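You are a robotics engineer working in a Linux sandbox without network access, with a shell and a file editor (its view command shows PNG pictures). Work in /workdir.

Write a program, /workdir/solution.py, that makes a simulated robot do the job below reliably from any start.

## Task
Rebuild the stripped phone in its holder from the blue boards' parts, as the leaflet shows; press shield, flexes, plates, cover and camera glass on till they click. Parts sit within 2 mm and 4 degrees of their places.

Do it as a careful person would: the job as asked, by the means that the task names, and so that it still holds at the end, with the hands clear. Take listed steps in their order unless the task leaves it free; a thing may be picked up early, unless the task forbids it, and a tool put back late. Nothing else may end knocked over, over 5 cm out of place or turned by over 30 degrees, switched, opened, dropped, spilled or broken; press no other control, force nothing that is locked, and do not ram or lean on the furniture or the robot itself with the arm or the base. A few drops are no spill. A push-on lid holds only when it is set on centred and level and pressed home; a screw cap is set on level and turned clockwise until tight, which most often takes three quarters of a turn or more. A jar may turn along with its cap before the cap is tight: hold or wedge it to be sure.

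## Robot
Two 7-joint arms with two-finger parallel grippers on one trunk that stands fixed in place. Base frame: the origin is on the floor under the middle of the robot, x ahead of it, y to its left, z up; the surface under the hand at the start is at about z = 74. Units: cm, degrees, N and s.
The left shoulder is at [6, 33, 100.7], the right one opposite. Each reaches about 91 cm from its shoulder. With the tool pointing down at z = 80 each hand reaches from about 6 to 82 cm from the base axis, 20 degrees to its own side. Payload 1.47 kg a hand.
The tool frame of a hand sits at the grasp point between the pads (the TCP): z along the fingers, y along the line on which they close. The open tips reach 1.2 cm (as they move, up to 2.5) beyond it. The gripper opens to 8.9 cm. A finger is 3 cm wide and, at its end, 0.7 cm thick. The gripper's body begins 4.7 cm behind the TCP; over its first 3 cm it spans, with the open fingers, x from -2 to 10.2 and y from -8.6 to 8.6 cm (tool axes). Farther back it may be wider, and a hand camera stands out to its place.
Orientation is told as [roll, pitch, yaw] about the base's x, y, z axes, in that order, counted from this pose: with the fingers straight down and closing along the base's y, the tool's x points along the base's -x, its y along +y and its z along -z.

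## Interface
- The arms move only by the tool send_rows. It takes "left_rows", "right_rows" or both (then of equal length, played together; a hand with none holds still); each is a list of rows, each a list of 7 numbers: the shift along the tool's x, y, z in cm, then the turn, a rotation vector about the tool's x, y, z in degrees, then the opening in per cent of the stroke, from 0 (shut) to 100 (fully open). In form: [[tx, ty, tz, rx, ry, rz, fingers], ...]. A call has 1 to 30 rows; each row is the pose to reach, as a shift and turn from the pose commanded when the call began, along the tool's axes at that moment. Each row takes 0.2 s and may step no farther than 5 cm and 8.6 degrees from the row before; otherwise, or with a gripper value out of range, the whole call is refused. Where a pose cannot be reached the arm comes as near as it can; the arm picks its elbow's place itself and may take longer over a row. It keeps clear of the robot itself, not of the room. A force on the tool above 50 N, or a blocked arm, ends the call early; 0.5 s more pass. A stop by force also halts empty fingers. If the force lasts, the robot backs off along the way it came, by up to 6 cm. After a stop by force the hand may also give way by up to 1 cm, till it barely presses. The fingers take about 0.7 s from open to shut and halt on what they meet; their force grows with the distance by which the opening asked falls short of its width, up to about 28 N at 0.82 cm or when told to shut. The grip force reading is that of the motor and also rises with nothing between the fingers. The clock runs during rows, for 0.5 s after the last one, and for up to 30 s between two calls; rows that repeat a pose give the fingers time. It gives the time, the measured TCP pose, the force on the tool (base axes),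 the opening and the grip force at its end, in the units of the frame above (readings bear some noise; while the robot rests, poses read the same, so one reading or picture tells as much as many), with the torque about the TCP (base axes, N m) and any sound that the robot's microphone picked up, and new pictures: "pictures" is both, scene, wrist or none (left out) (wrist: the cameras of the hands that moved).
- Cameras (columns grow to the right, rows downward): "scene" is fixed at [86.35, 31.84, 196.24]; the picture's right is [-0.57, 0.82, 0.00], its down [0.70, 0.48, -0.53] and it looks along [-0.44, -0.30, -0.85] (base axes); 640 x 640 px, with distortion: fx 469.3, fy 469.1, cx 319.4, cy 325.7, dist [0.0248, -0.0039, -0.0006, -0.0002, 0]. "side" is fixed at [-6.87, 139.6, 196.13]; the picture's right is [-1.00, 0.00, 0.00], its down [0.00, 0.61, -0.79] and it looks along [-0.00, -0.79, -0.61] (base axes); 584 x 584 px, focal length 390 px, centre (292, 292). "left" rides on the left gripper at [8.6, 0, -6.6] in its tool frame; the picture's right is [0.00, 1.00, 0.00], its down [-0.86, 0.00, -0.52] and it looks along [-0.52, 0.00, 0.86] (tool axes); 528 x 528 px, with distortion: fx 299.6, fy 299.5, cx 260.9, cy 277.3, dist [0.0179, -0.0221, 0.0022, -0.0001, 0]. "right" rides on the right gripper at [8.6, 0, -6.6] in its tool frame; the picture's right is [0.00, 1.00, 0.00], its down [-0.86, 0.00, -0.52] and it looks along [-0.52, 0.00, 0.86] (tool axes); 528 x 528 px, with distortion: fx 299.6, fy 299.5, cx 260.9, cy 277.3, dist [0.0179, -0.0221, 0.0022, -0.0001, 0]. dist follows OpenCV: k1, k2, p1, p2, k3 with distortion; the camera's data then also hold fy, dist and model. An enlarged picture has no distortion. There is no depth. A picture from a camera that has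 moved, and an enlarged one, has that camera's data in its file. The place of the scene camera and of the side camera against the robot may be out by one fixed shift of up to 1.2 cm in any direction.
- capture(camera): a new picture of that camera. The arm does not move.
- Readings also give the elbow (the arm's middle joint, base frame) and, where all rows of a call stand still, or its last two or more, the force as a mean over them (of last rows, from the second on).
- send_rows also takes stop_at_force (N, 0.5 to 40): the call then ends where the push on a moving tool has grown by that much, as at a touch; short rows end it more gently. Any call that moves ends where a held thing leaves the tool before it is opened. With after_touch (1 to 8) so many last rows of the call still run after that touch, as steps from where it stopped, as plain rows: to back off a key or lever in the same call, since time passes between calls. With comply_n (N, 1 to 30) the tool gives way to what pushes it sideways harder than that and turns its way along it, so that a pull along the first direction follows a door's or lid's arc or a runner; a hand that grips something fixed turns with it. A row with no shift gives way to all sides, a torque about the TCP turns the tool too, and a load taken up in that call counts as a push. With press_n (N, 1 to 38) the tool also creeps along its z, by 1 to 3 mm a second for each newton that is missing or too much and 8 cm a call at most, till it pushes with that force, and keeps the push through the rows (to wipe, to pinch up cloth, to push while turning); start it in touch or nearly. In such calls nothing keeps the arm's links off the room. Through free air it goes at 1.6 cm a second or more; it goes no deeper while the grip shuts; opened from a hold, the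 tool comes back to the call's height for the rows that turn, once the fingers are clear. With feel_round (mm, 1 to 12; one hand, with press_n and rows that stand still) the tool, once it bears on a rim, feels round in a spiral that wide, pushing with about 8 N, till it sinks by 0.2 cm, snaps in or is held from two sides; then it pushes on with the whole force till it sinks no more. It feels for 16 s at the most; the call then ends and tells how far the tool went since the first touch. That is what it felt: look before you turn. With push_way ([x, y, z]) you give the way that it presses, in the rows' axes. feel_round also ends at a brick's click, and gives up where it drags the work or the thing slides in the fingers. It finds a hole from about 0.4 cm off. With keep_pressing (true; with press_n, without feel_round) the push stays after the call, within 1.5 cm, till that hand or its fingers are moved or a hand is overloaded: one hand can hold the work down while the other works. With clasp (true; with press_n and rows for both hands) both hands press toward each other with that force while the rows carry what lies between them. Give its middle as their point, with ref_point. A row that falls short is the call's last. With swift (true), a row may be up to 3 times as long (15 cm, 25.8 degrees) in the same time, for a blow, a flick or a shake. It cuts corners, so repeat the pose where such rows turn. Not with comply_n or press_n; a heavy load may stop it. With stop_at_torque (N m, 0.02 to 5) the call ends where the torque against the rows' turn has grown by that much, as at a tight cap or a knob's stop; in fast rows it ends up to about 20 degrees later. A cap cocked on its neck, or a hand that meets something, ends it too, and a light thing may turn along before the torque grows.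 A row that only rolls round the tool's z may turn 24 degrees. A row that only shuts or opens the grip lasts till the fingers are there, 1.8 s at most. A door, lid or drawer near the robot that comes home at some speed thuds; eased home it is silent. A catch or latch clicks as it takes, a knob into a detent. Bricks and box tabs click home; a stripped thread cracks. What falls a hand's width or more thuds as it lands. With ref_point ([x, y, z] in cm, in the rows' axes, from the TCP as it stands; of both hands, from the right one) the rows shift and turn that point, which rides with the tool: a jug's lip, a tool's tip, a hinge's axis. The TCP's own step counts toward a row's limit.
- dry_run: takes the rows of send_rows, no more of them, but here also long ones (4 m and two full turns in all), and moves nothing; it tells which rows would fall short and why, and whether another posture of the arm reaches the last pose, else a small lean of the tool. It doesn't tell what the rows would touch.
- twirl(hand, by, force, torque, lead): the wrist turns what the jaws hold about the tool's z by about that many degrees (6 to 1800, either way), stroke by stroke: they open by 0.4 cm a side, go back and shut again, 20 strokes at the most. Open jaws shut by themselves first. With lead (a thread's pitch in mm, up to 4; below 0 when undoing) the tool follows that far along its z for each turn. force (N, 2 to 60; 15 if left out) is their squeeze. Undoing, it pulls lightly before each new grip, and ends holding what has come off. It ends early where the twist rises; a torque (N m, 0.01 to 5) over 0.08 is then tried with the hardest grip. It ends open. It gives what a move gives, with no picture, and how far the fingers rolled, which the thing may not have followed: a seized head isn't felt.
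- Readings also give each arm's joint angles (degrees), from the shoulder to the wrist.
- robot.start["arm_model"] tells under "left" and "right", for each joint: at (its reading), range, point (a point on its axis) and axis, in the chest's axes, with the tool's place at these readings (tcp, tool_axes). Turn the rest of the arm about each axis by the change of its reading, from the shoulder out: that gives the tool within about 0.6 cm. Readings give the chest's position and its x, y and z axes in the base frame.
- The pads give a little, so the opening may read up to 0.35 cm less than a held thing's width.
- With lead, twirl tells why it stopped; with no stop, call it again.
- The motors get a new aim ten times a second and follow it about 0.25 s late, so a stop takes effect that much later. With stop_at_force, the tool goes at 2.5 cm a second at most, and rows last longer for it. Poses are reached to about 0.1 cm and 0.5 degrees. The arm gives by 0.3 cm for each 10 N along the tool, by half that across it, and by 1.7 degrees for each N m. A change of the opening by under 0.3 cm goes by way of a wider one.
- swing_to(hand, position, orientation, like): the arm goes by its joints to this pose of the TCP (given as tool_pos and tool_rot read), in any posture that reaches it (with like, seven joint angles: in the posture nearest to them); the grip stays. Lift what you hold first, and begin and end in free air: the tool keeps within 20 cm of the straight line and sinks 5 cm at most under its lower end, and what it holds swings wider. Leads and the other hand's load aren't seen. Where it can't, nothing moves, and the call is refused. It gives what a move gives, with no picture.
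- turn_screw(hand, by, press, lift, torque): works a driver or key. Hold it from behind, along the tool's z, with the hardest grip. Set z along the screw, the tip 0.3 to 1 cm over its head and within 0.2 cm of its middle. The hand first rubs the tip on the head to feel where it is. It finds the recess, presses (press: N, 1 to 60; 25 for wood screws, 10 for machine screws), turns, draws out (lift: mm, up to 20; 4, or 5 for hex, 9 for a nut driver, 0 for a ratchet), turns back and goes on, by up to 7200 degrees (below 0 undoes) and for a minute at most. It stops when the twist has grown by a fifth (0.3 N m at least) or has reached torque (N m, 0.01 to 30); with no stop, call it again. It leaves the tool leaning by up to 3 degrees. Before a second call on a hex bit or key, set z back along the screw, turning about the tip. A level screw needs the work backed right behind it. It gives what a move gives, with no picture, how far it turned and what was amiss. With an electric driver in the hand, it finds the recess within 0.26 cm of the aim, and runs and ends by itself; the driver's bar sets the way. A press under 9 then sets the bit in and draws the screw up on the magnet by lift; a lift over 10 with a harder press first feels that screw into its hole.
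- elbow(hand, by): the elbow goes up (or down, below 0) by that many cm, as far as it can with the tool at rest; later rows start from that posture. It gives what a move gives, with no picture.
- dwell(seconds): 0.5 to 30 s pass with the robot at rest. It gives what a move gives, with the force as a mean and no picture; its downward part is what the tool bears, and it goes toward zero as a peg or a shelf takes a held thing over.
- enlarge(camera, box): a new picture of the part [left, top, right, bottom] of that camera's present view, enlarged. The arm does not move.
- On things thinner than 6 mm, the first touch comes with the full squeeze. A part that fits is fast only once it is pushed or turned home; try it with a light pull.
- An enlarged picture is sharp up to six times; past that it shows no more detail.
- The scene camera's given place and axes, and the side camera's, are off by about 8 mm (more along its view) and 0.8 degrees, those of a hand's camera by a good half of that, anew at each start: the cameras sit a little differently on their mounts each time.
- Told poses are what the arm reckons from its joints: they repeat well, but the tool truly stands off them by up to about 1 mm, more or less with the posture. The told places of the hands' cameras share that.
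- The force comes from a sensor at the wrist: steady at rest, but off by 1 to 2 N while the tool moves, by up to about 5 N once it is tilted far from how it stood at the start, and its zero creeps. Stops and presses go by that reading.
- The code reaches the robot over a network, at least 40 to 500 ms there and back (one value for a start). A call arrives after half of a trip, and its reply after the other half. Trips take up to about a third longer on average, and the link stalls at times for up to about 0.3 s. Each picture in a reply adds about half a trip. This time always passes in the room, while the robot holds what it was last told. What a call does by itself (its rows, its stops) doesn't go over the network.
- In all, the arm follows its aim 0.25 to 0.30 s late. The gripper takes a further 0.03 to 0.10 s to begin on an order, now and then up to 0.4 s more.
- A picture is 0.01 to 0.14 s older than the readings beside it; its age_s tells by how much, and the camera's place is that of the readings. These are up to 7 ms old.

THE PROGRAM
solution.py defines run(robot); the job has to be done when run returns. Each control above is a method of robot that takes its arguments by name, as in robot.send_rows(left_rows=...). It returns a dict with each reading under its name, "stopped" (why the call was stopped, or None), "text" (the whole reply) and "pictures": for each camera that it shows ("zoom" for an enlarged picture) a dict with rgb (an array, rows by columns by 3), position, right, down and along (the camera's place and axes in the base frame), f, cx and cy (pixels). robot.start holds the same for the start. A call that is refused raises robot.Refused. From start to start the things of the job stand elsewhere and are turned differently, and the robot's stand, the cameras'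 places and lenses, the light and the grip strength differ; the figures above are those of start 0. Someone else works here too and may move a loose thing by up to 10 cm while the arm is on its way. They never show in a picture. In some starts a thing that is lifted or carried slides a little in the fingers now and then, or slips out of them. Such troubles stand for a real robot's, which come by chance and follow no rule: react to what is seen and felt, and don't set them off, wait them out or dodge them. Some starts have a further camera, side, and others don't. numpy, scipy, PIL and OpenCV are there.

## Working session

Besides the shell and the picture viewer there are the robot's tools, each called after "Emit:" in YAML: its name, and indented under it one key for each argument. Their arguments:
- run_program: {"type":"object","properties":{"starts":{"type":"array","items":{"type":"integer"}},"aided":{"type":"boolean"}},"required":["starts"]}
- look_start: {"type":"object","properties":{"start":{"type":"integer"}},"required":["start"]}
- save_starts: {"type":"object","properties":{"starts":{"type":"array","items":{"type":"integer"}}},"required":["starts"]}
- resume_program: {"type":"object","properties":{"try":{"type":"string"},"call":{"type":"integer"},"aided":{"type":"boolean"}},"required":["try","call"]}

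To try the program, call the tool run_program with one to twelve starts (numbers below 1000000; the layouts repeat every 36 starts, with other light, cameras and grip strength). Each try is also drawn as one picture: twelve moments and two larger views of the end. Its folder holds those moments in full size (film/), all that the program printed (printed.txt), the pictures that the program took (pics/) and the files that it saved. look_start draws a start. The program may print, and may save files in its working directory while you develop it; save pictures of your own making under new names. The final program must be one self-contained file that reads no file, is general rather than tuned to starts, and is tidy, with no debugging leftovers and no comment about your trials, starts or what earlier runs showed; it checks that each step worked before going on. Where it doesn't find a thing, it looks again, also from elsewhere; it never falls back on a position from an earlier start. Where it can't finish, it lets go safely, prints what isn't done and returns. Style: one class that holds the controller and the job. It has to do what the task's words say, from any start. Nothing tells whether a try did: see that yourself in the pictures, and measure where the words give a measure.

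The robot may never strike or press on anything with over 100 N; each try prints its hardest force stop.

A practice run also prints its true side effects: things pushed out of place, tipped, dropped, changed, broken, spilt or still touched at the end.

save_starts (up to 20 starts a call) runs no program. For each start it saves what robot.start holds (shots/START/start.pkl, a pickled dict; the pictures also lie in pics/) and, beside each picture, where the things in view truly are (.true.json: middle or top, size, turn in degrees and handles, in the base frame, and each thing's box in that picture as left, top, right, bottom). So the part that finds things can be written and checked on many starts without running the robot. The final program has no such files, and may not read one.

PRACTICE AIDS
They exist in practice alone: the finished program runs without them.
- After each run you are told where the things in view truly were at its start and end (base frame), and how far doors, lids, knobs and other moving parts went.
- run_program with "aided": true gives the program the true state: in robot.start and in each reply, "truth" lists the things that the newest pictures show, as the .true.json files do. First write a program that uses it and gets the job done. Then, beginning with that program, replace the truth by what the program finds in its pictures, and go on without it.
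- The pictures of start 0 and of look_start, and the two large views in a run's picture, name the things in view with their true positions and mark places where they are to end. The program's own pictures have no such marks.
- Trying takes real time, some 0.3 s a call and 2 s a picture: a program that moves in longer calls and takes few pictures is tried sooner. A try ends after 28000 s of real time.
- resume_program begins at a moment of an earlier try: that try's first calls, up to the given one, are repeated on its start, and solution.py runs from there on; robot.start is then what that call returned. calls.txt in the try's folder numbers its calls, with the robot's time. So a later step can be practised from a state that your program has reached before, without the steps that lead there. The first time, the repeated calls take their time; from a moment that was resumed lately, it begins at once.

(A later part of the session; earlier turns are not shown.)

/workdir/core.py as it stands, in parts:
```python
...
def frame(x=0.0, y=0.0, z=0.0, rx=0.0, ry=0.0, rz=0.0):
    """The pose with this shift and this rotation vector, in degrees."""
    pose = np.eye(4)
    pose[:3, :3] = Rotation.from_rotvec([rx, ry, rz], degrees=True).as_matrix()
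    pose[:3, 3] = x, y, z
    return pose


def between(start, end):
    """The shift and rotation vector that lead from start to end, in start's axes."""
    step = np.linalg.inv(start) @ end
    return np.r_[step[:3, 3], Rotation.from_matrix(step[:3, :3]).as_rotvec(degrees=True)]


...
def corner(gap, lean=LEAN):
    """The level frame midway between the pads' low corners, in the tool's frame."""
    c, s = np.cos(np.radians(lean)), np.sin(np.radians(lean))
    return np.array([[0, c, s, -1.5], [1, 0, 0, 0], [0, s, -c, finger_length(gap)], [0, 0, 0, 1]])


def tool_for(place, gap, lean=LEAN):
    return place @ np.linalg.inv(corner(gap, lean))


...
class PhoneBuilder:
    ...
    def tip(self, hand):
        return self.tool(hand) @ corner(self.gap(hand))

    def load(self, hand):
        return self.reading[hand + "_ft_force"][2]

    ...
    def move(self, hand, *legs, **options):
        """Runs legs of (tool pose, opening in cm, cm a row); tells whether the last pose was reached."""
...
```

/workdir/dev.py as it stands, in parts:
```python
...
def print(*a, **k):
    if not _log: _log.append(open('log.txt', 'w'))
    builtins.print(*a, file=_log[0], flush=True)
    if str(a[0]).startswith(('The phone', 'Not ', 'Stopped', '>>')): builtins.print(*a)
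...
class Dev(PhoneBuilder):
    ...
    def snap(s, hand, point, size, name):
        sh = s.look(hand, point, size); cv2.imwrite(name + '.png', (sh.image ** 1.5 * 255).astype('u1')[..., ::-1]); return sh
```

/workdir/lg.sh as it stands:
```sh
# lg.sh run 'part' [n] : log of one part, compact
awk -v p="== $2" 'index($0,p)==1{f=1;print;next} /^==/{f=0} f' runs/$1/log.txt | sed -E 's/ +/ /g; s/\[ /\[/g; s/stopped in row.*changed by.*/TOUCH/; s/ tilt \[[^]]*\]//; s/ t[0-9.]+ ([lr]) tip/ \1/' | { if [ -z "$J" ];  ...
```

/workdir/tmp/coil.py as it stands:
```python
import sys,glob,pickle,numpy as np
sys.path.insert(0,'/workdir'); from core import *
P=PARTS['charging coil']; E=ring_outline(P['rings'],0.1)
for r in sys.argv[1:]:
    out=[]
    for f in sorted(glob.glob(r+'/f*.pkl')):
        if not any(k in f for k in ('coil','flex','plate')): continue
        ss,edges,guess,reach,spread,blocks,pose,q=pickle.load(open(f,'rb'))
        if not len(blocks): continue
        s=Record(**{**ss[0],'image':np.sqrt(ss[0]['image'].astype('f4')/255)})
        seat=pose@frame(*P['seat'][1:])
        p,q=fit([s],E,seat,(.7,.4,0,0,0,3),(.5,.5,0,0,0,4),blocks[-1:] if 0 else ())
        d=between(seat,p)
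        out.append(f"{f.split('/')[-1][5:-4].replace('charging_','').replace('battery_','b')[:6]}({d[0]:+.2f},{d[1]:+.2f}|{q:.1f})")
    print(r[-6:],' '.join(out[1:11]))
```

View /workdir/tmp/a.png

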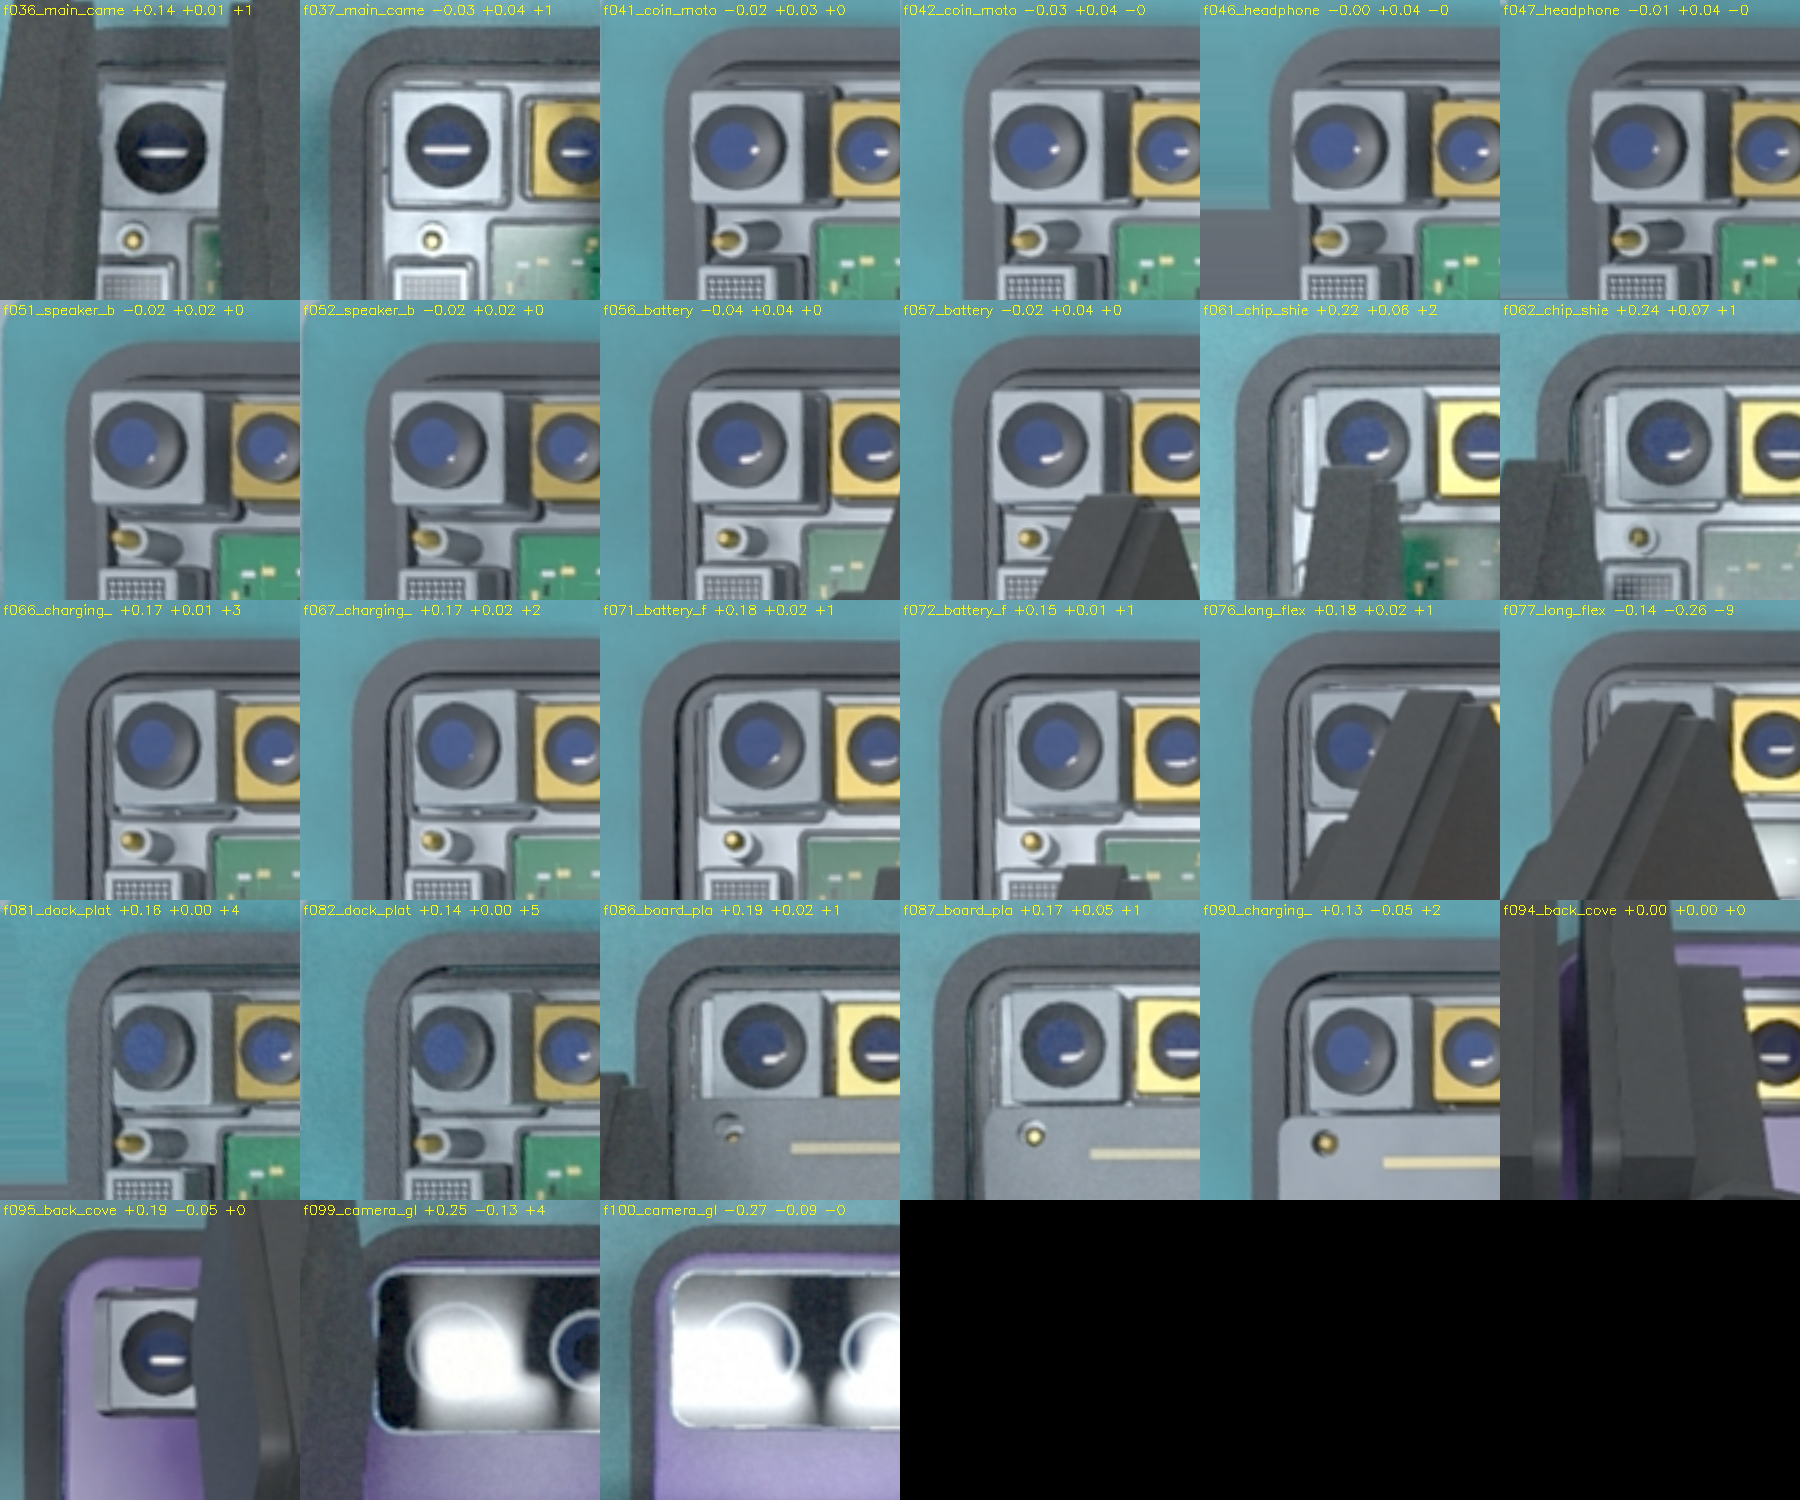

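```bash
cd /workdir && J=1 W=230 ./lg.sh 033_start112 'battery:' | tail -14;  J=1 W=230 ./lg.sh 033_start112 'chip shield'
```

```text
#252 r [73.892 2.68 76.992] yaw -90.0 gap 6.0 8.1N F [-0.2, -0.2, 0.0] E [23 -11 111] J [57 61 -36 85 -2 6 49] 
 fit f055_battery q=0.94 d=[0.002 -0.005 0. -0. 0. -0.02 ] at [73.925 2.678 76.985] -90.02
 fit f056_battery q=1.00 d=[0.03 -0.018 -0.001 0.024 0.01 0.036] at [74.48 3.47 75.634] -89.97
TARGET [73.94 2.672 75.822]
#255 r [73.927 2.7 75.852] yaw -90.0 gap 6.0 7.8N F [0.2, -0.2, 0.4] E [24 -11 111] J [57 62 -36 84 -2 5 50] 
#256 r [73.53 2.677 77.512] yaw -90.1 gap 7.95 0.3N F [-0.1, 0.0, 0.2] E [24 -11 111] J [57 60 -36 85 -2 6 49] 
 fit f057_battery q=0.92 d=[0.004 -0.011 0.006 -0.001 -0.069 -0.046] at [74.487 3.496 75.641] -90.06
 fit f058_battery q=0.93 d=[0.018 0.011 0.023 -0. 0. -0.14 ] at [74.148 2.678 75.664] -90.20
RESULT battery [0.018 0.011 -0.14 ]
#259 r [74.157 2.667 77.127] yaw -90.0 gap 0.0 21.6N F [0.0, -0.4, 0.3] E [24 -12 112] J [57 60 -36 85 -2 6 49] 
#260 r [74.157 2.667 77.117] yaw -90.0 gap 0.0 22.4N F [-0.2, -0.3, 0.5] E [24 -12 112] J [57 60 -36 85 -2 6 49] 
#261 r [74.157 2.667 76.137] yaw -90.0 gap 0.0 22.1N F [0.2, 0.0, 0.8] E [24 -11 111] J [57 61 -36 84 -2 6 49] TOUCH
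HEIGHT battery 0.041
#262 r [74.117 2.667 77.377] yaw -90.0 gap 0.0 23.1N F [-0.2, 0.0, 0.0] E [23 -12 112] J [58 60 -36 85 -2 7 49] 
== chip shield: state 262 t=328.0
#263 r [74.092 2.647 84.946] yaw -90.0 gap 0.0 22.6N F [0.1, -0.3, -0.1] E [22 -13 116] J [58 51 -37 86 -3 13 45] 
#264 r [53.964 -30.02 90.049] yaw -90.0 gap 0.0 22.9N F [0.0, -0.1, 0.2] E [6 -35 130] J [27 -10 -25 147 -23 12 22] 
#265 l [68.032 20.897 84.266] yaw -92.3 gap 0.0 22.2N F [-0.4, 0.3, -0.9] E [22 27 125] J [21 26 2 120 57 -18 -42] 
#266 l [68.041 20.886 76.827] yaw -92.2 gap 2.2 0.1N F [-0.4, 0.5, -0.6] E [28 29 121] J [7 38 15 121 41 -29 -32] 
#267 l [68.051 20.85 76.877] yaw -92.4 gap 2.2 0.0N F [-0.2, 0.3, -0.9] E [27 29 121] J [7 38 15 121 41 -29 -32] 
 fit f059_chip_shield q=1.00 d=[0.137 0.076 0. 0. 0. -0.053] at [67.968 20.719 75.295] -92.33
#269 DRY {'stopped': None, 'text': 'every row is in reach'}
#270 l [68.161 20.68 76.207] yaw -92.4 gap 2.2 0.0N F [-0.2, 0.0, -0.9] E [28 29 120] J [7 39 16 120 40 -30 -31] 
#271 l [68.161 20.691 75.187] yaw -92.3 gap 2.2 0.1N F [-0.3, 0.2, -1.0] E [29 29 120] J [6 40 16 120 39 -31 -30] 
#272 l [68.152 20.69 75.176] yaw -92.4 gap 1.48 10.7N F [-0.3, 0.2, -0.9] E [29 29 120] J [6 40 16 120 39 -31 -30] 
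#273 l [68.152 20.7 77.126] yaw -92.4 gap 1.48 10.7N F [-0.4, -0.1, -0.9] E [27 29 121] J [8 37 15 121 41 -28 -32] 
GRIP chip shield [0.021 0.185 -0.118]
#274 l [73.743 7.794 76.946] yaw -90.5 gap 1.48 10.5N F [-0.3, -0.3, -0.9] E [22 11 112] J [61 59 -39 93 70 1 -22] 
#275 l [73.823 7.633 77.036] yaw -90.6 gap 1.48 10.4N F [-0.2, 0.2, -1.0] E [22 11 112] J [60 59 -38 93 67 1 -20] 
 fit f060_chip_shield q=0.81 d=[-0. -0.064 0. -0. -0. 0.099] at [73.743 7.633 77.055] -90.50
 fit f061_chip_shield q=0.96 d=[-0.04 -0.002 0. -0.011 0.012 0.044] at [74.402 3.354 75.589] -90.26
TARGET [73.871 7.701 76.109]
#278 l [73.843 7.679 76.106] yaw -90.6 gap 1.48 10.2N F [-0.1, 0.1, -0.8] E [23 11 112] J [59 59 -36 92 68 0 -20] 
#279 l [73.847 7.674 77.445] yaw -90.5 gap 3.4 0.0N F [0.0, 0.2, -1.0] E [22 11 113] J [60 58 -39 93 66 1 -19] 
 fit f062_chip_shield q=0.98 d=[-0.088 -0.013 -0.009 -0.009 0.002 0.164] at [74.392 3.402 75.58 ] -90.13
 fit f063_chip_shield q=1.00 d=[0.052 -0.001 -0.004 0. 0. 2.417] at [73.591 7.697 75.985] -87.93
RESULT chip shield [0.052 -0.001 2.417]
#282 l [73.552 7.69 77.086] yaw -88.0 gap 0.0 21.7N F [0.0, 0.1, -0.9] E [21 10 112] J [64 61 -43 94 66 3 -13] 
#283 l [73.582 7.7 77.036] yaw -88.0 gap 0.0 21.4N F [-0.3, 0.2, -0.8] E [22 10 112] J [63 61 -43 94 66 3 -13] 
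#284 l [73.642 7.67 76.076] yaw -88.0 gap 0.0 21.3N F [-0.2, 0.2, 0.2] E [22 10 111] J [62 62 -41 93 66 2 -13] TOUCH
HEIGHT chip shield 0.032
#285 l [73.692 7.668 76.031] yaw -87.9 gap 0.0 21.7N F [-0.9, 0.4, 5.1] E [22 10 111] J [62 62 -41 93 66 1 -14] 
#286 l [73.592 7.689 76.866] yaw -88.1 gap 0.0 21.5N F [-0.1, 0.3, -1.2] E [22 10 112] J [63 61 -42 94 65 3 -12] 
```

```bash
cd /workdir && sed -n 268,282p runs/033_start112/calls.txt | cut -c1-300; grep -E '^#27[3-5] ' runs/033_start112/log.txt | cut -c1-300; ./lg.sh 033_start112 'zzz'; cat runs/033_start112/printed.txt | head -30; ls runs/033_start112 | grep -v -E '^(f[0-9]|state)'
```

```text
268 336.4 s enlarge
269 336.6 s dry_run
270 337.5 s send_rows
271 338.9 s send_rows
272 340.4 s send_rows
273 341.7 s send_rows
274 344.2 s send_rows
275 345.9 s swing_to
276 346.0 s enlarge
277 346.2 s enlarge
278 347.8 s send_rows
279 349.9 s send_rows
280 350.0 s enlarge
281 350.3 s enlarge
282 351.2 s send_rows
#273 t341.7 l tip [68.152 20.7   77.126] yaw -92.4 tilt [ 0. -0.] gap 1.48 10.7N F [-0.4, -0.1, -0.9] E [ 27  29 121] J [  8  37  15 121  41 -28 -32] 
#274 t344.2 l tip [73.743  7.794 76.946] yaw -90.5 tilt [ 0. -0.] gap 1.48 10.5N F [-0.3, -0.3, -0.9] E [ 22  11 112] J [ 61  59 -39  93  70   1 -22] 
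#275 t345.9 l tip [73.823  7.633 77.036] yaw -90.6 tilt [0. 0.] gap 1.48 10.4N F [-0.2, 0.2, -1.0] E [ 22  11 112] J [ 60  59 -38  93  67   1 -20] 
The phone is rebuilt.
calls.txt
film
film.png
log.txt
pics
printed.txt
solution.py
```

```bash
cd /workdir && cat mk.py m0.py; cat > m7.py <<'EOF'
def fk(s, hand, angles):
    model = s.robot.start["arm_model"][hand]
    chest, tool = frame(*s.reading["chest position"]), frame(*model["tcp"])
    chest[:3, :3], tool[:3, :3] = np.transpose(s.reading["chest axes"]), np.transpose(model["tool_axes"])
    pose = chest
    for point, axis, turn in zip(np.array(model["point"]), np.array(model["axis"]), np.array(angles) - model["at"]):
        pose = pose @ frame(*point, *(axis * turn)) @ frame(*-point)
    return pose @ tool @ corner(1.48)
def run(robot):
    s = Dev(robot); h = 'left'
    s.aim[h] = s.tool(h); s.opening[h] = 1.17
    here = s.aim[h]; target = tool_for(frame(73.823, 7.633, 77.036, rz=-90.6), 1.48); way = between(here, target)
    N = 5
    for k in range(1, N + 1):
        a = np.array(s.reading[h + '_joint angles']); t = s.reading['t']
        s.move(h, (here @ frame(*(way * k / N)), 1.17, 4.9))
        b = np.array(s.reading[h + '_joint angles'])
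        print('>>', round(s.reading['t'] - t, 1), (b - a).round(), (fk(s, h, (a + b) / 2)[:3, 3] - (fk(s, h, a)[:3, 3] + fk(s, h, b)[:3, 3]) / 2).round(2), s.tip(h)[:3, 3])
    s.snap(h, [76.4, 9.15, 76.3], 8, 'cam')
    raise SystemError('end of harness')
EOF
python3 mk.py m7.py runs/033_start112/state_262.pkl
```

```text
# python3 mk.py            -> final program
# python3 mk.py main.py [state.pkl] -> debug build with that run()
import sys,base64,zlib
s=open('core.py').read()
if len(sys.argv)>1:
    st=base64.b64encode(zlib.compress(open(sys.argv[2],'rb').read())).decode() if len(sys.argv)>2 else ''
    s+=f'\nSTATE={st!r}\n'+open('dev.py').read()+'\n'+open(sys.argv[1]).read()
open('solution.py','w').write(s); compile(s,'solution.py','exec')
def run(robot):
    b=Dev(robot); b.work(); b.save('end')
```

Emit:
resume_program:
  try: "033_start112"
  call: 273

```text
start 112: the program crashed; ended at 348 s after 6 calls; force stops 0; side effects: pr shield is still touched; picture: runs/034_start112/film.png
truly, at the start (base frame, cm): green main board middle [67.4, 26.9, 75.5], turned -92.0 degrees; blue dock board middle [61.9, -19.7, 75.5], turned -71.0 degrees; ear speaker middle [60.0, 28.4, 75.5], turned -92.0 degrees; front camera middle [59.8, 24.2, 75.6], turned -92.0 degrees; main camera middle [59.7, 20.0, 75.7], turned -92.0 degrees; wide camera middle [63.6, 19.8, 75.7], turned -92.0 degrees; speaker box middle [63.6, -24.8, 75.6], turned -71.0 degrees; coin motor middle [65.1, -29.0, 75.5], turned -71.0 degrees; headphone jack middle [66.3, -32.8, 75.6], turned -71.0 degrees; slim battery middle [68.1, -19.1, 75.5], turned -71.0 degrees; charging coil middle [70.7, -29.0, 75.4], turned -71.0 degrees; chip shield middle [68.0, 20.9,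 75.3], turned -92.0 degrees; long flex middle [73.8, -18.4, 75.2], turned -71.0 degrees; battery flex middle [75.6, -28.0, 75.2], turned -71.0 degrees; board cover plate middle [74.4, 25.8, 75.4], turned -92.0 degrees; dock cover plate middle [75.2, 20.0, 75.4], turned -92.0 degrees
truly, at the end (base frame, cm): green main board middle [73.7, 7.4, 75.8], turned -90.0 degrees; blue dock board middle [74.5, -1.7, 75.9], turned -89.0 degrees; ear speaker middle [74.3, 9.5, 75.9], turned -90.0 degrees; front camera middle [72.5, 9.5, 75.9], turned -90.0 degrees; main camera middle [76.5, 9.3, 76.0], turned -90.0 degrees; wide camera middle [76.5, 7.7, 76.0], turned -90.0 degrees; speaker box middle [72.6, -1.7, 75.9], turned -90.0 degrees; coin motor middle [76.6, -1.1, 75.9], turned -90.0 degrees; slim battery middle [74.2, 2.7, 75.9], turned -90.0 degrees; charging coil middle [70.7, -29.0, 75.4], turned -71.0 degrees; chip shield middle [73.8, 7.9, 77.1], turned -90.0 degrees; long flex middle [73.8, -18.4, 75.2], turned -71.0 degrees; battery flex middle [75.6, -28.0, 75.2], turned -71.0 degrees; board cover plate middle [74.4, 25.8, 75.4], turned -92.0 degrees; dock cover plate middle [75.2, 20.0, 75.4], turned -92.0 degrees; purple back cover middle [82.9, -19.6, 75.8], turned -71.0 degrees
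>> 1.1 [ 8.  2. -5. -6.  8.  2. -3.] [ 0.03  0.08 -0.04] [69.207 18.077 77.055]
>> 1.0 [ 8.  2. -6. -6.  8.  3. -3.] [ 0.02  0.12 -0.08] [70.392 15.448 77.026]
>> 1.0 [ 13.   4. -12.  -8.  12.   6.  -4.] [-0.04  0.31 -0.3 ] [71.563 12.819 77.056]
>> 1.7 [ 16.   7. -19.  -5.   5.  11.   7.] [-0.11  0.38 -0.67] [72.683 10.364 76.956]
>> 1.0 [  8.   7. -11.  -4.  -5.   7.  14.] [ 0.07  0.12 -0.17] [73.873  7.611 77.026]
Traceback (most recent call last):
  File "solution.py", line 1186, in run
    raise SystemError('end of harness')
SystemError: end of harness
```

```bash
cd /workdir && python3 - <<'EOF'
import glob,re,numpy as np,collections
for r in sorted(glob.glob('runs/033_*')):
    L=[l.split() for l in open(r+'/calls.txt')]
    L=[l for l in L if l and l[0].isdigit()]
    log={int(m[1]):m for m in re.finditer(r'^#(\d+) t(\S+) (\w) tip \[(.*?)\].*? J \[(.*?)\](.*)$',open(r+'/log.txt').read(),re.M)}
    d=[]
    for a,b in zip(L,L[1:]):
        n=int(b[0])
        if b[3]=='swing_to' and n in log and n-1 in log and log[n][3]==log[n-1][3]:
            p=[np.array(log[k][4].split(),float) for k in (n-1,n)]; J=[np.array(log[k][5].split(),float) for k in (n-1,n)]
            if np.linalg.norm(p[0]-p[1])<1: d.append((round(float(b[1])-float(a[1]),1),n,abs(J[0]-J[1]).max(),J[1][5]))
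    d.sort(); print(r[-3:],len(d),'median',d[len(d)//2][0],'top',[(a,b,int(c),int(e)) for a,b,c,e in d[-6:]])
EOF
```

```text
111 67 median 1.0 top [(1.1, 375, 1, -20), (1.1, 383, 1, 2), (1.1, 451, 1, 10), (1.7, 406, 0, -22), (1.7, 489, 1, -14), (1.8, 149, 1, -12)]
112 63 median 0.9 top [(0.9, 465, 0, 14), (1.0, 375, 1, 13), (1.0, 433, 0, 23), (1.7, 141, 1, 6), (1.7, 275, 3, 1), (1.7, 299, 0, 4)]
113 63 median 1.2 top [(1.3, 223, 1, -38), (1.3, 369, 2, -30), (1.3, 400, 0, -27), (1.3, 427, 0, -14), (1.4, 354, 3, 19), (2.0, 97, 1, -27)]
114 82 median 1.1 top [(1.1, 559, 0, -14), (1.2, 37, 1, -39), (1.2, 270, 0, 11), (1.2, 519, 1, -11), (1.3, 462, 3, 2), (1.9, 515, 1, -13)]
115 81 median 1.1 top [(1.9, 151, 0, -29), (1.9, 173, 1, -23), (1.9, 217, 0, -21), (1.9, 240, 1, 7), (1.9, 284, 1, -37), (1.9, 373, 1, -20)]
116 64 median 1.2 top [(1.3, 421, 0, 7), (1.4, 51, 3, 3), (2.0, 142, 0, 8), (2.0, 202, 1, -29), (2.0, 210, 1, 8), (2.0, 246, 0, 13)]
117 67 median 0.9 top [(0.9, 486, 0, -15), (1.6, 314, 1, -15), (1.6, 359, 2, 17), (1.7, 51, 0, -24), (1.7, 97, 1, -30), (1.7, 379, 1, 17)]
118 66 median 1.0 top [(1.1, 482, 1, -1), (1.7, 415, 0, -3), (1.8, 18, 1, 10), (1.8, 51, 1, 2), (1.8, 119, 1, 1), (1.8, 141, 1, 6)]
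119 67 median 0.8 top [(1.6, 163, 2, 10), (1.6, 358, 1, -3), (1.6, 434, 1, 3), (1.6, 469, 0, 2), (1.7, 364, 1, 6), (1.7, 418, 1, 6)]
120 66 median 0.9 top [(1.0, 473, 0, -15), (1.7, 163, 0, -20), (1.7, 245, 0, 4), (1.7, 291, 0, -24), (1.7, 375, 0, 5), (1.8, 149, 2, -16)]
121 65 median 0.9 top [(1.0, 390, 0, -39), (1.0, 472, 1, -37), (1.7, 43, 1, -37), (1.7, 230, 0, 5), (1.7, 456, 0, 10), (1.8, 163, 0, -21)]
122 81 median 0.9 top [(0.9, 579, 0, -13), (1.0, 34, 0, 22), (1.6, 306, 1, 14), (1.6, 345, 1, -22), (1.6, 488, 0, -19), (1.7, 523, 0, 2)]
```

```bash
cd /workdir && printf 'def run(robot):\n    raise SystemError("end of harness")\n' > solution.py
```

```text
(no output)
```

Emit:
resume_program:
  try: "033_start112"
  call: 274

```text
start 112: the program crashed; ended at 344 s after 0 calls; force stops 0; side effects: pr shield is still touched; picture: runs/035_start112/film.png
truly, at the start (base frame, cm): green main board middle [67.4, 26.9, 75.5], turned -92.0 degrees; blue dock board middle [61.9, -19.7, 75.5], turned -71.0 degrees; ear speaker middle [60.0, 28.4, 75.5], turned -92.0 degrees; front camera middle [59.8, 24.2, 75.6], turned -92.0 degrees; main camera middle [59.7, 20.0, 75.7], turned -92.0 degrees; wide camera middle [63.6, 19.8, 75.7], turned -92.0 degrees; speaker box middle [63.6, -24.8, 75.6], turned -71.0 degrees; coin motor middle [65.1, -29.0, 75.5], turned -71.0 degrees; headphone jack middle [66.3, -32.8, 75.6], turned -71.0 degrees; slim battery middle [68.1, -19.1, 75.5], turned -71.0 degrees; charging coil middle [70.7, -29.0, 75.4], turned -71.0 degrees; chip shield middle [68.0, 20.9, 75.3], turned -92.0 degrees; long flex middle [73.8, -18.4, 75.2], turned -71.0 degrees; battery flex middle [75.6, -28.0, 75.2],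 turned -71.0 degrees; board cover plate middle [74.4, 25.8, 75.4], turned -92.0 degrees; dock cover plate middle [75.2, 20.0, 75.4], turned -92.0 degrees
truly, at the end (base frame, cm): green main board middle [73.8, 7.3, 75.8], turned -90.0 degrees; blue dock board middle [74.6, -1.8, 75.9], turned -90.0 degrees; ear speaker middle [74.4, 9.4, 75.9], turned -90.0 degrees; front camera middle [72.5, 9.4, 75.9], turned -90.0 degrees; main camera middle [76.5, 9.0, 76.1], turned -90.0 degrees; wide camera middle [76.5, 7.7, 76.0], turned -90.0 degrees; speaker box middle [72.6, -1.8, 75.9], turned -90.0 degrees; slim battery middle [74.2, 2.7, 75.9], turned -90.0 degrees; charging coil middle [70.7, -29.0, 75.4], turned -71.0 degrees; chip shield middle [73.6, 7.9, 77.1], turned -87.0 degrees; long flex middle [73.8, -18.4, 75.2], turned -71.0 degrees; battery flex middle [75.6, -28.0, 75.2], turned -71.0 degrees; board cover plate middle [74.4, 25.8, 75.4], turned -92.0 degrees; dock cover plate middle [75.2, 20.0, 75.4], turned -92.0 degrees; purple back cover middle [82.9, -19.6, 75.8], turned -71.0 degrees; camera glass middle [81.8, 23.4, 75.5], turned -92.0 degrees
Traceback (most recent call last):
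  File "solution.py", line 2, in run
    raise SystemError("end of harness")
SystemError: end of harness
```

```bash
cd /workdir && sed -i 's/N = 5/N = 10/' m7.py && python3 mk.py m7.py runs/033_start112/state_262.pkl
```

```text
(no output)
```

Emit:
resume_program:
  try: "033_start112"
  call: 273

```text
start 112: the program crashed; ended at 352 s after 11 calls; force stops 0; side effects: pr shield is still touched; picture: runs/036_start112/film.png
truly, at the start (base frame, cm): green main board middle [67.4, 26.9, 75.5], turned -92.0 degrees; blue dock board middle [61.9, -19.7, 75.5], turned -71.0 degrees; ear speaker middle [60.0, 28.4, 75.5], turned -92.0 degrees; front camera middle [59.8, 24.2, 75.6], turned -92.0 degrees; main camera middle [59.7, 20.0, 75.7], turned -92.0 degrees; wide camera middle [63.6, 19.8, 75.7], turned -92.0 degrees; speaker box middle [63.6, -24.8, 75.6], turned -71.0 degrees; coin motor middle [65.1, -29.0, 75.5], turned -71.0 degrees; headphone jack middle [66.3, -32.8, 75.6], turned -71.0 degrees; slim battery middle [68.1, -19.1, 75.5], turned -71.0 degrees; charging coil middle [70.7, -29.0, 75.4], turned -71.0 degrees; chip shield middle [68.0, 20.9, 75.3], turned -92.0 degrees; long flex middle [73.8, -18.4, 75.2], turned -71.0 degrees; battery flex middle [75.6, -28.0, 75.2], turned -71.0 degrees; board cover plate middle [74.4, 25.8, 75.4], turned -92.0 degrees; dock cover plate middle [75.2, 20.0, 75.4], turned -92.0 degrees
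truly, at the end (base frame, cm): green main board middle [73.7, 7.4, 75.8], turned -90.0 degrees; blue dock board middle [74.5, -1.7, 75.9], turned -89.0 degrees; ear speaker middle [74.3, 9.5, 75.9], turned -90.0 degrees; front camera middle [72.5, 9.5, 75.9], turned -90.0 degrees; main camera middle [76.5, 9.3, 76.0], turned -90.0 degrees; wide camera middle [76.5, 7.7, 76.0], turned -90.0 degrees; speaker box middle [72.6, -1.7, 75.9], turned -90.0 degrees; slim battery middle [74.2, 2.7, 75.9], turned -90.0 degrees; charging coil middle [70.7, -29.0, 75.4], turned -71.0 degrees; chip shield middle [73.7, 7.7, 77.1], turned -91.0 degrees; long flex middle [73.8, -18.4, 75.2], turned -71.0 degrees; battery flex middle [75.6, -28.0, 75.2], turned -71.0 degrees; board cover plate middle [74.4, 25.8, 75.4], turned -92.0 degrees; dock cover plate middle [75.2, 20.0, 75.4], turned -92.0 degrees; purple back cover middle [82.9, -19.6, 75.8], turned -71.0 degrees; camera glass middle [81.8, 23.4, 75.5], turned -92.0 degrees
>> 0.9 [ 4.  1. -2. -3.  3.  1. -1.] [ 0.01  0.02 -0.01] [68.732 19.465 77.086]
>> 1.0 [ 5.  1. -3. -3.  4.  1. -2.] [ 0.01  0.03 -0.02] [69.257 18.097 77.075]
>> 0.9 [ 4.  1. -3. -3.  4.  2. -2.] [ 0.    0.03 -0.02] [69.862 16.822 77.096]
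>> 1.0 [ 4.  1. -4. -3.  4.  2. -2.] [ 0.    0.03 -0.02] [70.457 15.462 77.045]
>> 1.0 [ 6.  2. -5. -4.  6.  2. -2.] [-0.    0.06 -0.05] [70.943 14.157 77.046]
>> 1.1 [ 6.  2. -6. -4.  6.  4. -2.] [-0.01  0.08 -0.08] [71.563 12.867 77.046]
>> 1.0 [  8.   3. -10.  -3.   5.   5.   1.] [-0.04  0.11 -0.18] [72.038 11.587 77.005]
>> 0.8 [  9.   4. -11.  -2.  -0.   6.   8.] [-0.02  0.1  -0.22] [72.693 10.429 77.036]
>> 1.0 [ 4.  3. -5. -2. -2.  4.  6.] [ 0.02  0.02 -0.04] [73.208  8.93  76.975]
>> 1.1 [ 3.  3. -4. -2. -2.  3.  6.] [ 0.02  0.02 -0.02] [73.783  7.584 77.026]
Traceback (most recent call last):
  File "solution.py", line 1186, in run
    raise SystemError('end of harness')
SystemError: end of harness
```

```bash
cd /workdir && python3 tmp/coil.py runs/033_start111 runs/033_start117 runs/033_start119 runs/033_start121 runs/033_start122 runs/033_start113; ls runs | head -12; ls runs/001_* runs/001_*/pics runs/002_*/pics | head -60
```

```text
art111 coil(+0.00,-0.03|0.9) bflex(+0.04,-0.01|0.6) bflex(-0.17,+0.28|0.4) long_f(+0.51,-0.03|1.0) long_f(+0.49,+0.04|1.0) dock_p(+0.50,-0.03|1.0) dock_p(+0.45,+0.02|1.0) board_(+0.48,-0.04|1.0) board_(+0.53,+0.02|1.0) coil(+0.52,+0.00|0.9)
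art117 coil(+0.07,+0.02|0.9) bflex(+0.09,+0.02|0.9) bflex(-0.30,-0.37|0.5) long_f(+0.48,+0.07|0.9) long_f(+0.49,+0.07|1.0) long_f(+0.46,-0.08|1.0) dock_p(+0.47,-0.02|0.8) dock_p(+0.00,+0.00|0.0) board_(+0.54,-0.05|0.9) board_(+0.55,-0.01|1.0)
art119 coil(+0.03,+0.05|0.9) bflex(+0.04,+0.08|0.8) bflex(-0.27,-0.13|0.3) long_f(+0.42,+0.13|0.9) long_f(+0.43,+0.13|1.0) long_f(+0.51,-0.06|1.0) dock_p(+0.46,-0.05|1.0) dock_p(+0.47,+0.01|0.9) board_(+0.50,-0.05|1.0) board_(+0.50,+0.02|1.0)
art121 coil(+0.11,+0.04|1.0) coil(+0.03,-0.06|0.9) bflex(+0.06,-0.07|0.7) bflex(+0.30,-0.02|1.0) long_f(+0.28,-0.06|1.0) long_f(+0.28,-0.05|1.0) dock_p(+0.34,-0.10|1.0) dock_p(-0.22,-0.03|0.3) board_(+0.33,-0.05|0.9) board_(+0.32,+0.01|1.0)
art122 coil(-0.01,-0.05|0.9) bflex(+0.05,-0.01|0.7) bflex(+0.38,+0.05|0.9) long_f(+0.36,+0.04|1.0) long_f(+0.36,+0.04|1.0) long_f(+0.43,-0.10|1.0) dock_p(+0.43,-0.08|1.0) dock_p(+0.37,-0.01|1.0) board_(+0.42,-0.11|1.0) board_(+0.39,-0.07|1.0)
art113 coil(-0.03,-0.02|0.9) bflex(-0.01,-0.02|0.8) bflex(-0.00,+0.02|1.0) long_f(-0.00,-0.01|1.0) long_f(+0.00,-0.01|1.0) dock_p(+0.04,-0.07|1.0) dock_p(+0.01,-0.00|1.0) board_(+0.04,-0.05|1.0) board_(+0.03,-0.04|1.0) coil(-0.01,-0.02|1.0)
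003_start0
004_start0
005_start0
006_start0
007_start0
008_start0
009_start0
010_start0
011_start32
012_start0
013_start0
014_start0ls: cannot access 'runs/001_*': No such file or directory
ls: cannot access 'runs/001_*/pics': No such file or directory
ls: cannot access 'runs/002_*/pics': No such file or directory
```

```bash
cd /workdir && ls runs/003_start0 runs/003_start0/pics runs/004_start0/pics | head -50; ls tmp | head -80; K=12 python3 tmp/track.py runs/033_start111 'charging coil' 7; ./lg.sh 033_start111 'battery flex' | cut -c1-150
```

```text
runs/003_start0:
calls.txt
film
film.png
lb.pkl
lb.png
leaf.pkl
leaf.png
leaf0.pkl
leaf0.png
leaf1.pkl
leaf1.png
leaf2.pkl
leaf2.png
leaf3.pkl
leaf3.png
phone.pkl
phone.png
pics
printed.txt
rb.pkl
rb.png
solution.py

runs/003_start0/pics:
000_left.json
000_left.png
000_right.json
000_right.png
000_scene.json
000_scene.png
000_side.json
000_side.png
003_right.json
003_right.png
004_zoom.json
004_zoom.png
006_zoom.json
006_zoom.png
007_zoom.json
007_zoom.png
008_zoom.json
008_zoom.png
010_right.json
010_right.png
013_right.json
013_right.png
017_left.json
017_left.png

a.png
b.png
bg.py
c1.py
clear.py
coil.py
crop.py
d1.py
d2.pkl
d2.py
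d3.py
dr.py
e1.py
e10.py
e11.py
e2.py
e3.py
e4.py
e5.py
e6.py
e7.py
e8.py
e9.py
edit1.py
edit2.py
edit3.py
edit4.py
fix_left.npy
fix_right.npy
gd.py
hs.py
ik1.py
ik2.py
ik3.py
ik4.py
l.txt
land.py
lay.png
m.py
o
odd.py
p1.py
pA.png
pB.png
ph.py
phone.npy
pz.py
qs.py
r.txt
reach.py
rel.py
scenes0.png
scenes1.png
scenes2.png
scenes3.png
sl.py
t1.py
t64.py
track.py
x5.py
== battery flex: state 317 t=423.2
#318 r [68.078 6.862 84.985] yaw -90.1 gap 0.0 22.4N F [0.7, 0.2, 0.6] 
#319 r [66.857 -19.348 84.259] yaw -82.4 gap 0.0 22.7N F [0.9, 0.2, 0.6] 
#320 r [66.929 -19.401 76.906] yaw -82.5 gap 2.88 0.1N F [0.7, 0.1, 0.7] 
#321 r [66.874 -19.411 76.865] yaw -82.4 gap 2.88 0.0N F [0.7, -0.2, 0.7] 
 fit f075_battery_flex q=1.00 d=[0.028 -0.034 0. 0. 0. -0.051] at [66.86 -19.411 75.284] -82.36
#323 DRY {'stopped': None, 'text': 'every row is in reach'}
#324 r [66.894 -19.431 76.145] yaw -82.4 gap 2.88 0.0N F [0.2, 0.0, 1.0] 
#325 r [66.894 -19.421 75.195] yaw -82.4 gap 2.88 0.2N F [0.4, -0.3, 0.9] 
#326 r [66.91 -19.418 75.199] yaw -82.4 gap 2.21 10.7N F [0.3, 0.4, 0.9] 
#327 r [66.851 -19.393 77.029] yaw -82.4 gap 2.21 10.2N F [0.6, -0.2, 0.9] 
GRIP battery flex [0.014 0.049 -0.085]
#328 r [67.686 10.436 76.919] yaw -90.1 gap 2.21 10.6N F [0.3, 0.0, 0.9] 
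#329 r [67.646 10.509 76.939] yaw -90.1 gap 2.21 10.3N F [0.4, -0.1, 0.9] 
 fit f076_battery_flex q=0.90 d=[0.001 0.006 0. 0. -0. 0.045] at [67.603 10.507 76.904] -90.06
 fit f077_battery_flex q=0.98 d=[-0.008 -0.002 -0.013 0.034 -0.005 -0.052] at [69.489 8.516 75.633] -90.03
TARGET [67.659 10.528 76.151]
#332 r [67.646 10.533 76.179] yaw -90.0 gap 2.21 10.6N F [0.3, -0.2, 0.9] 
#333 r [67.561 10.523 77.584] yaw -90.0 gap 4.12 0.2N F [0.7, -0.2, 0.7] 
 fit f078_battery_flex q=0.97 d=[-0.004 -0.001 0.003 0.023 -0.002 0.008] at [69.489 8.513 75.649] -89.97
 fit f079_battery_flex q=1.00 d=[0.009 -0.005 0.009 0. 0. 0.758] at [67.594 10.511 76.213] -89.24
RESULT battery flex [0.009 -0.005 0.758]
#336 r [67.642 11.325 77.216] yaw -89.3 gap 0.0 16.3N F [0.6, -0.2, 1.0] 
#337 r [67.612 11.339 77.206] yaw -89.2 gap 0.0 16.1N F [0.5, -0.3, 0.7] 
#338 r [67.562 11.375 76.256] yaw -89.3 gap 0.0 22.4N F [0.5, -0.4, 1.2] TOUCH
HEIGHT battery flex 0.046
#339 r [67.622 11.423 76.216] yaw -89.2 gap 0.0 21.8N F [0.8, -0.1, 5.4] 
#340 r [67.528 11.375 77.243] yaw -89.3 gap 0.0 16.8N F [0.8, -0.4, 0.7] 
```

```bash
cd /workdir && python3 - <<'EOF'
import sys,pickle,cv2,numpy as np
ims=[]
for f in ['f076','f077','f078','f079']:
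    import glob
    ss=pickle.load(open(glob.glob(f'runs/033_start111/{f}*.pkl')[0],'rb'))[0]
    ims.append(cv2.resize(((ss[0]['image']/255.)**.7*255).astype('u1')[...,::-1],(700,700),interpolation=cv2.INTER_CUBIC))
leaf=cv2.resize(cv2.imread('runs/003_start0/leaf.png'),(700,700))
cv2.imwrite('tmp/a.png',np.vstack([np.hstack([ims[0],ims[3]]),np.hstack([ims[2],leaf])]))
EOF
```

```text
(no output)
```

View /workdir/tmp/a.png

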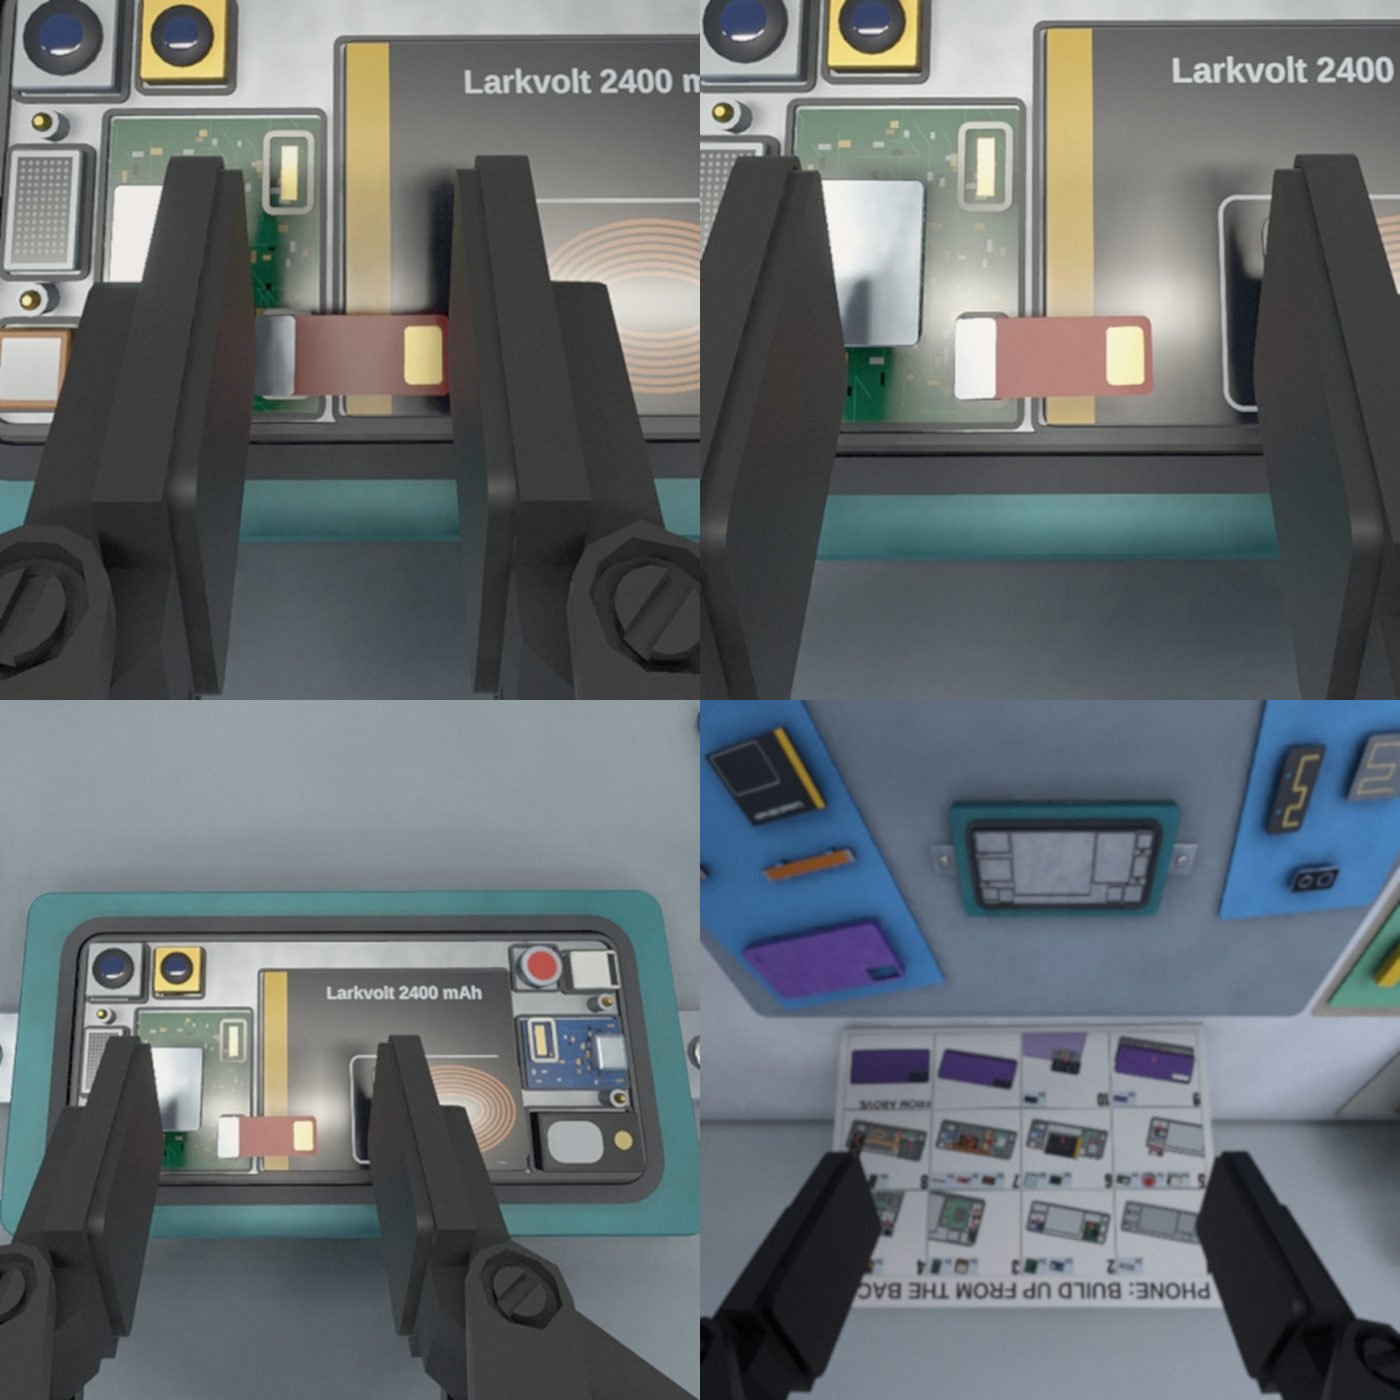

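```bash
cd /workdir && python3 - <<'EOF'
import cv2,numpy as np
ims=[cv2.resize(cv2.rotate(cv2.imread(f'runs/003_start0/leaf{k}.png'),cv2.ROTATE_180),(800,800),interpolation=cv2.INTER_CUBIC) for k in range(4)]
cv2.imwrite('tmp/a.png',np.vstack([np.hstack([ims[3],ims[2]]),np.hstack([ims[1],ims[0]])]))
EOF
```

```text
(no output)
```

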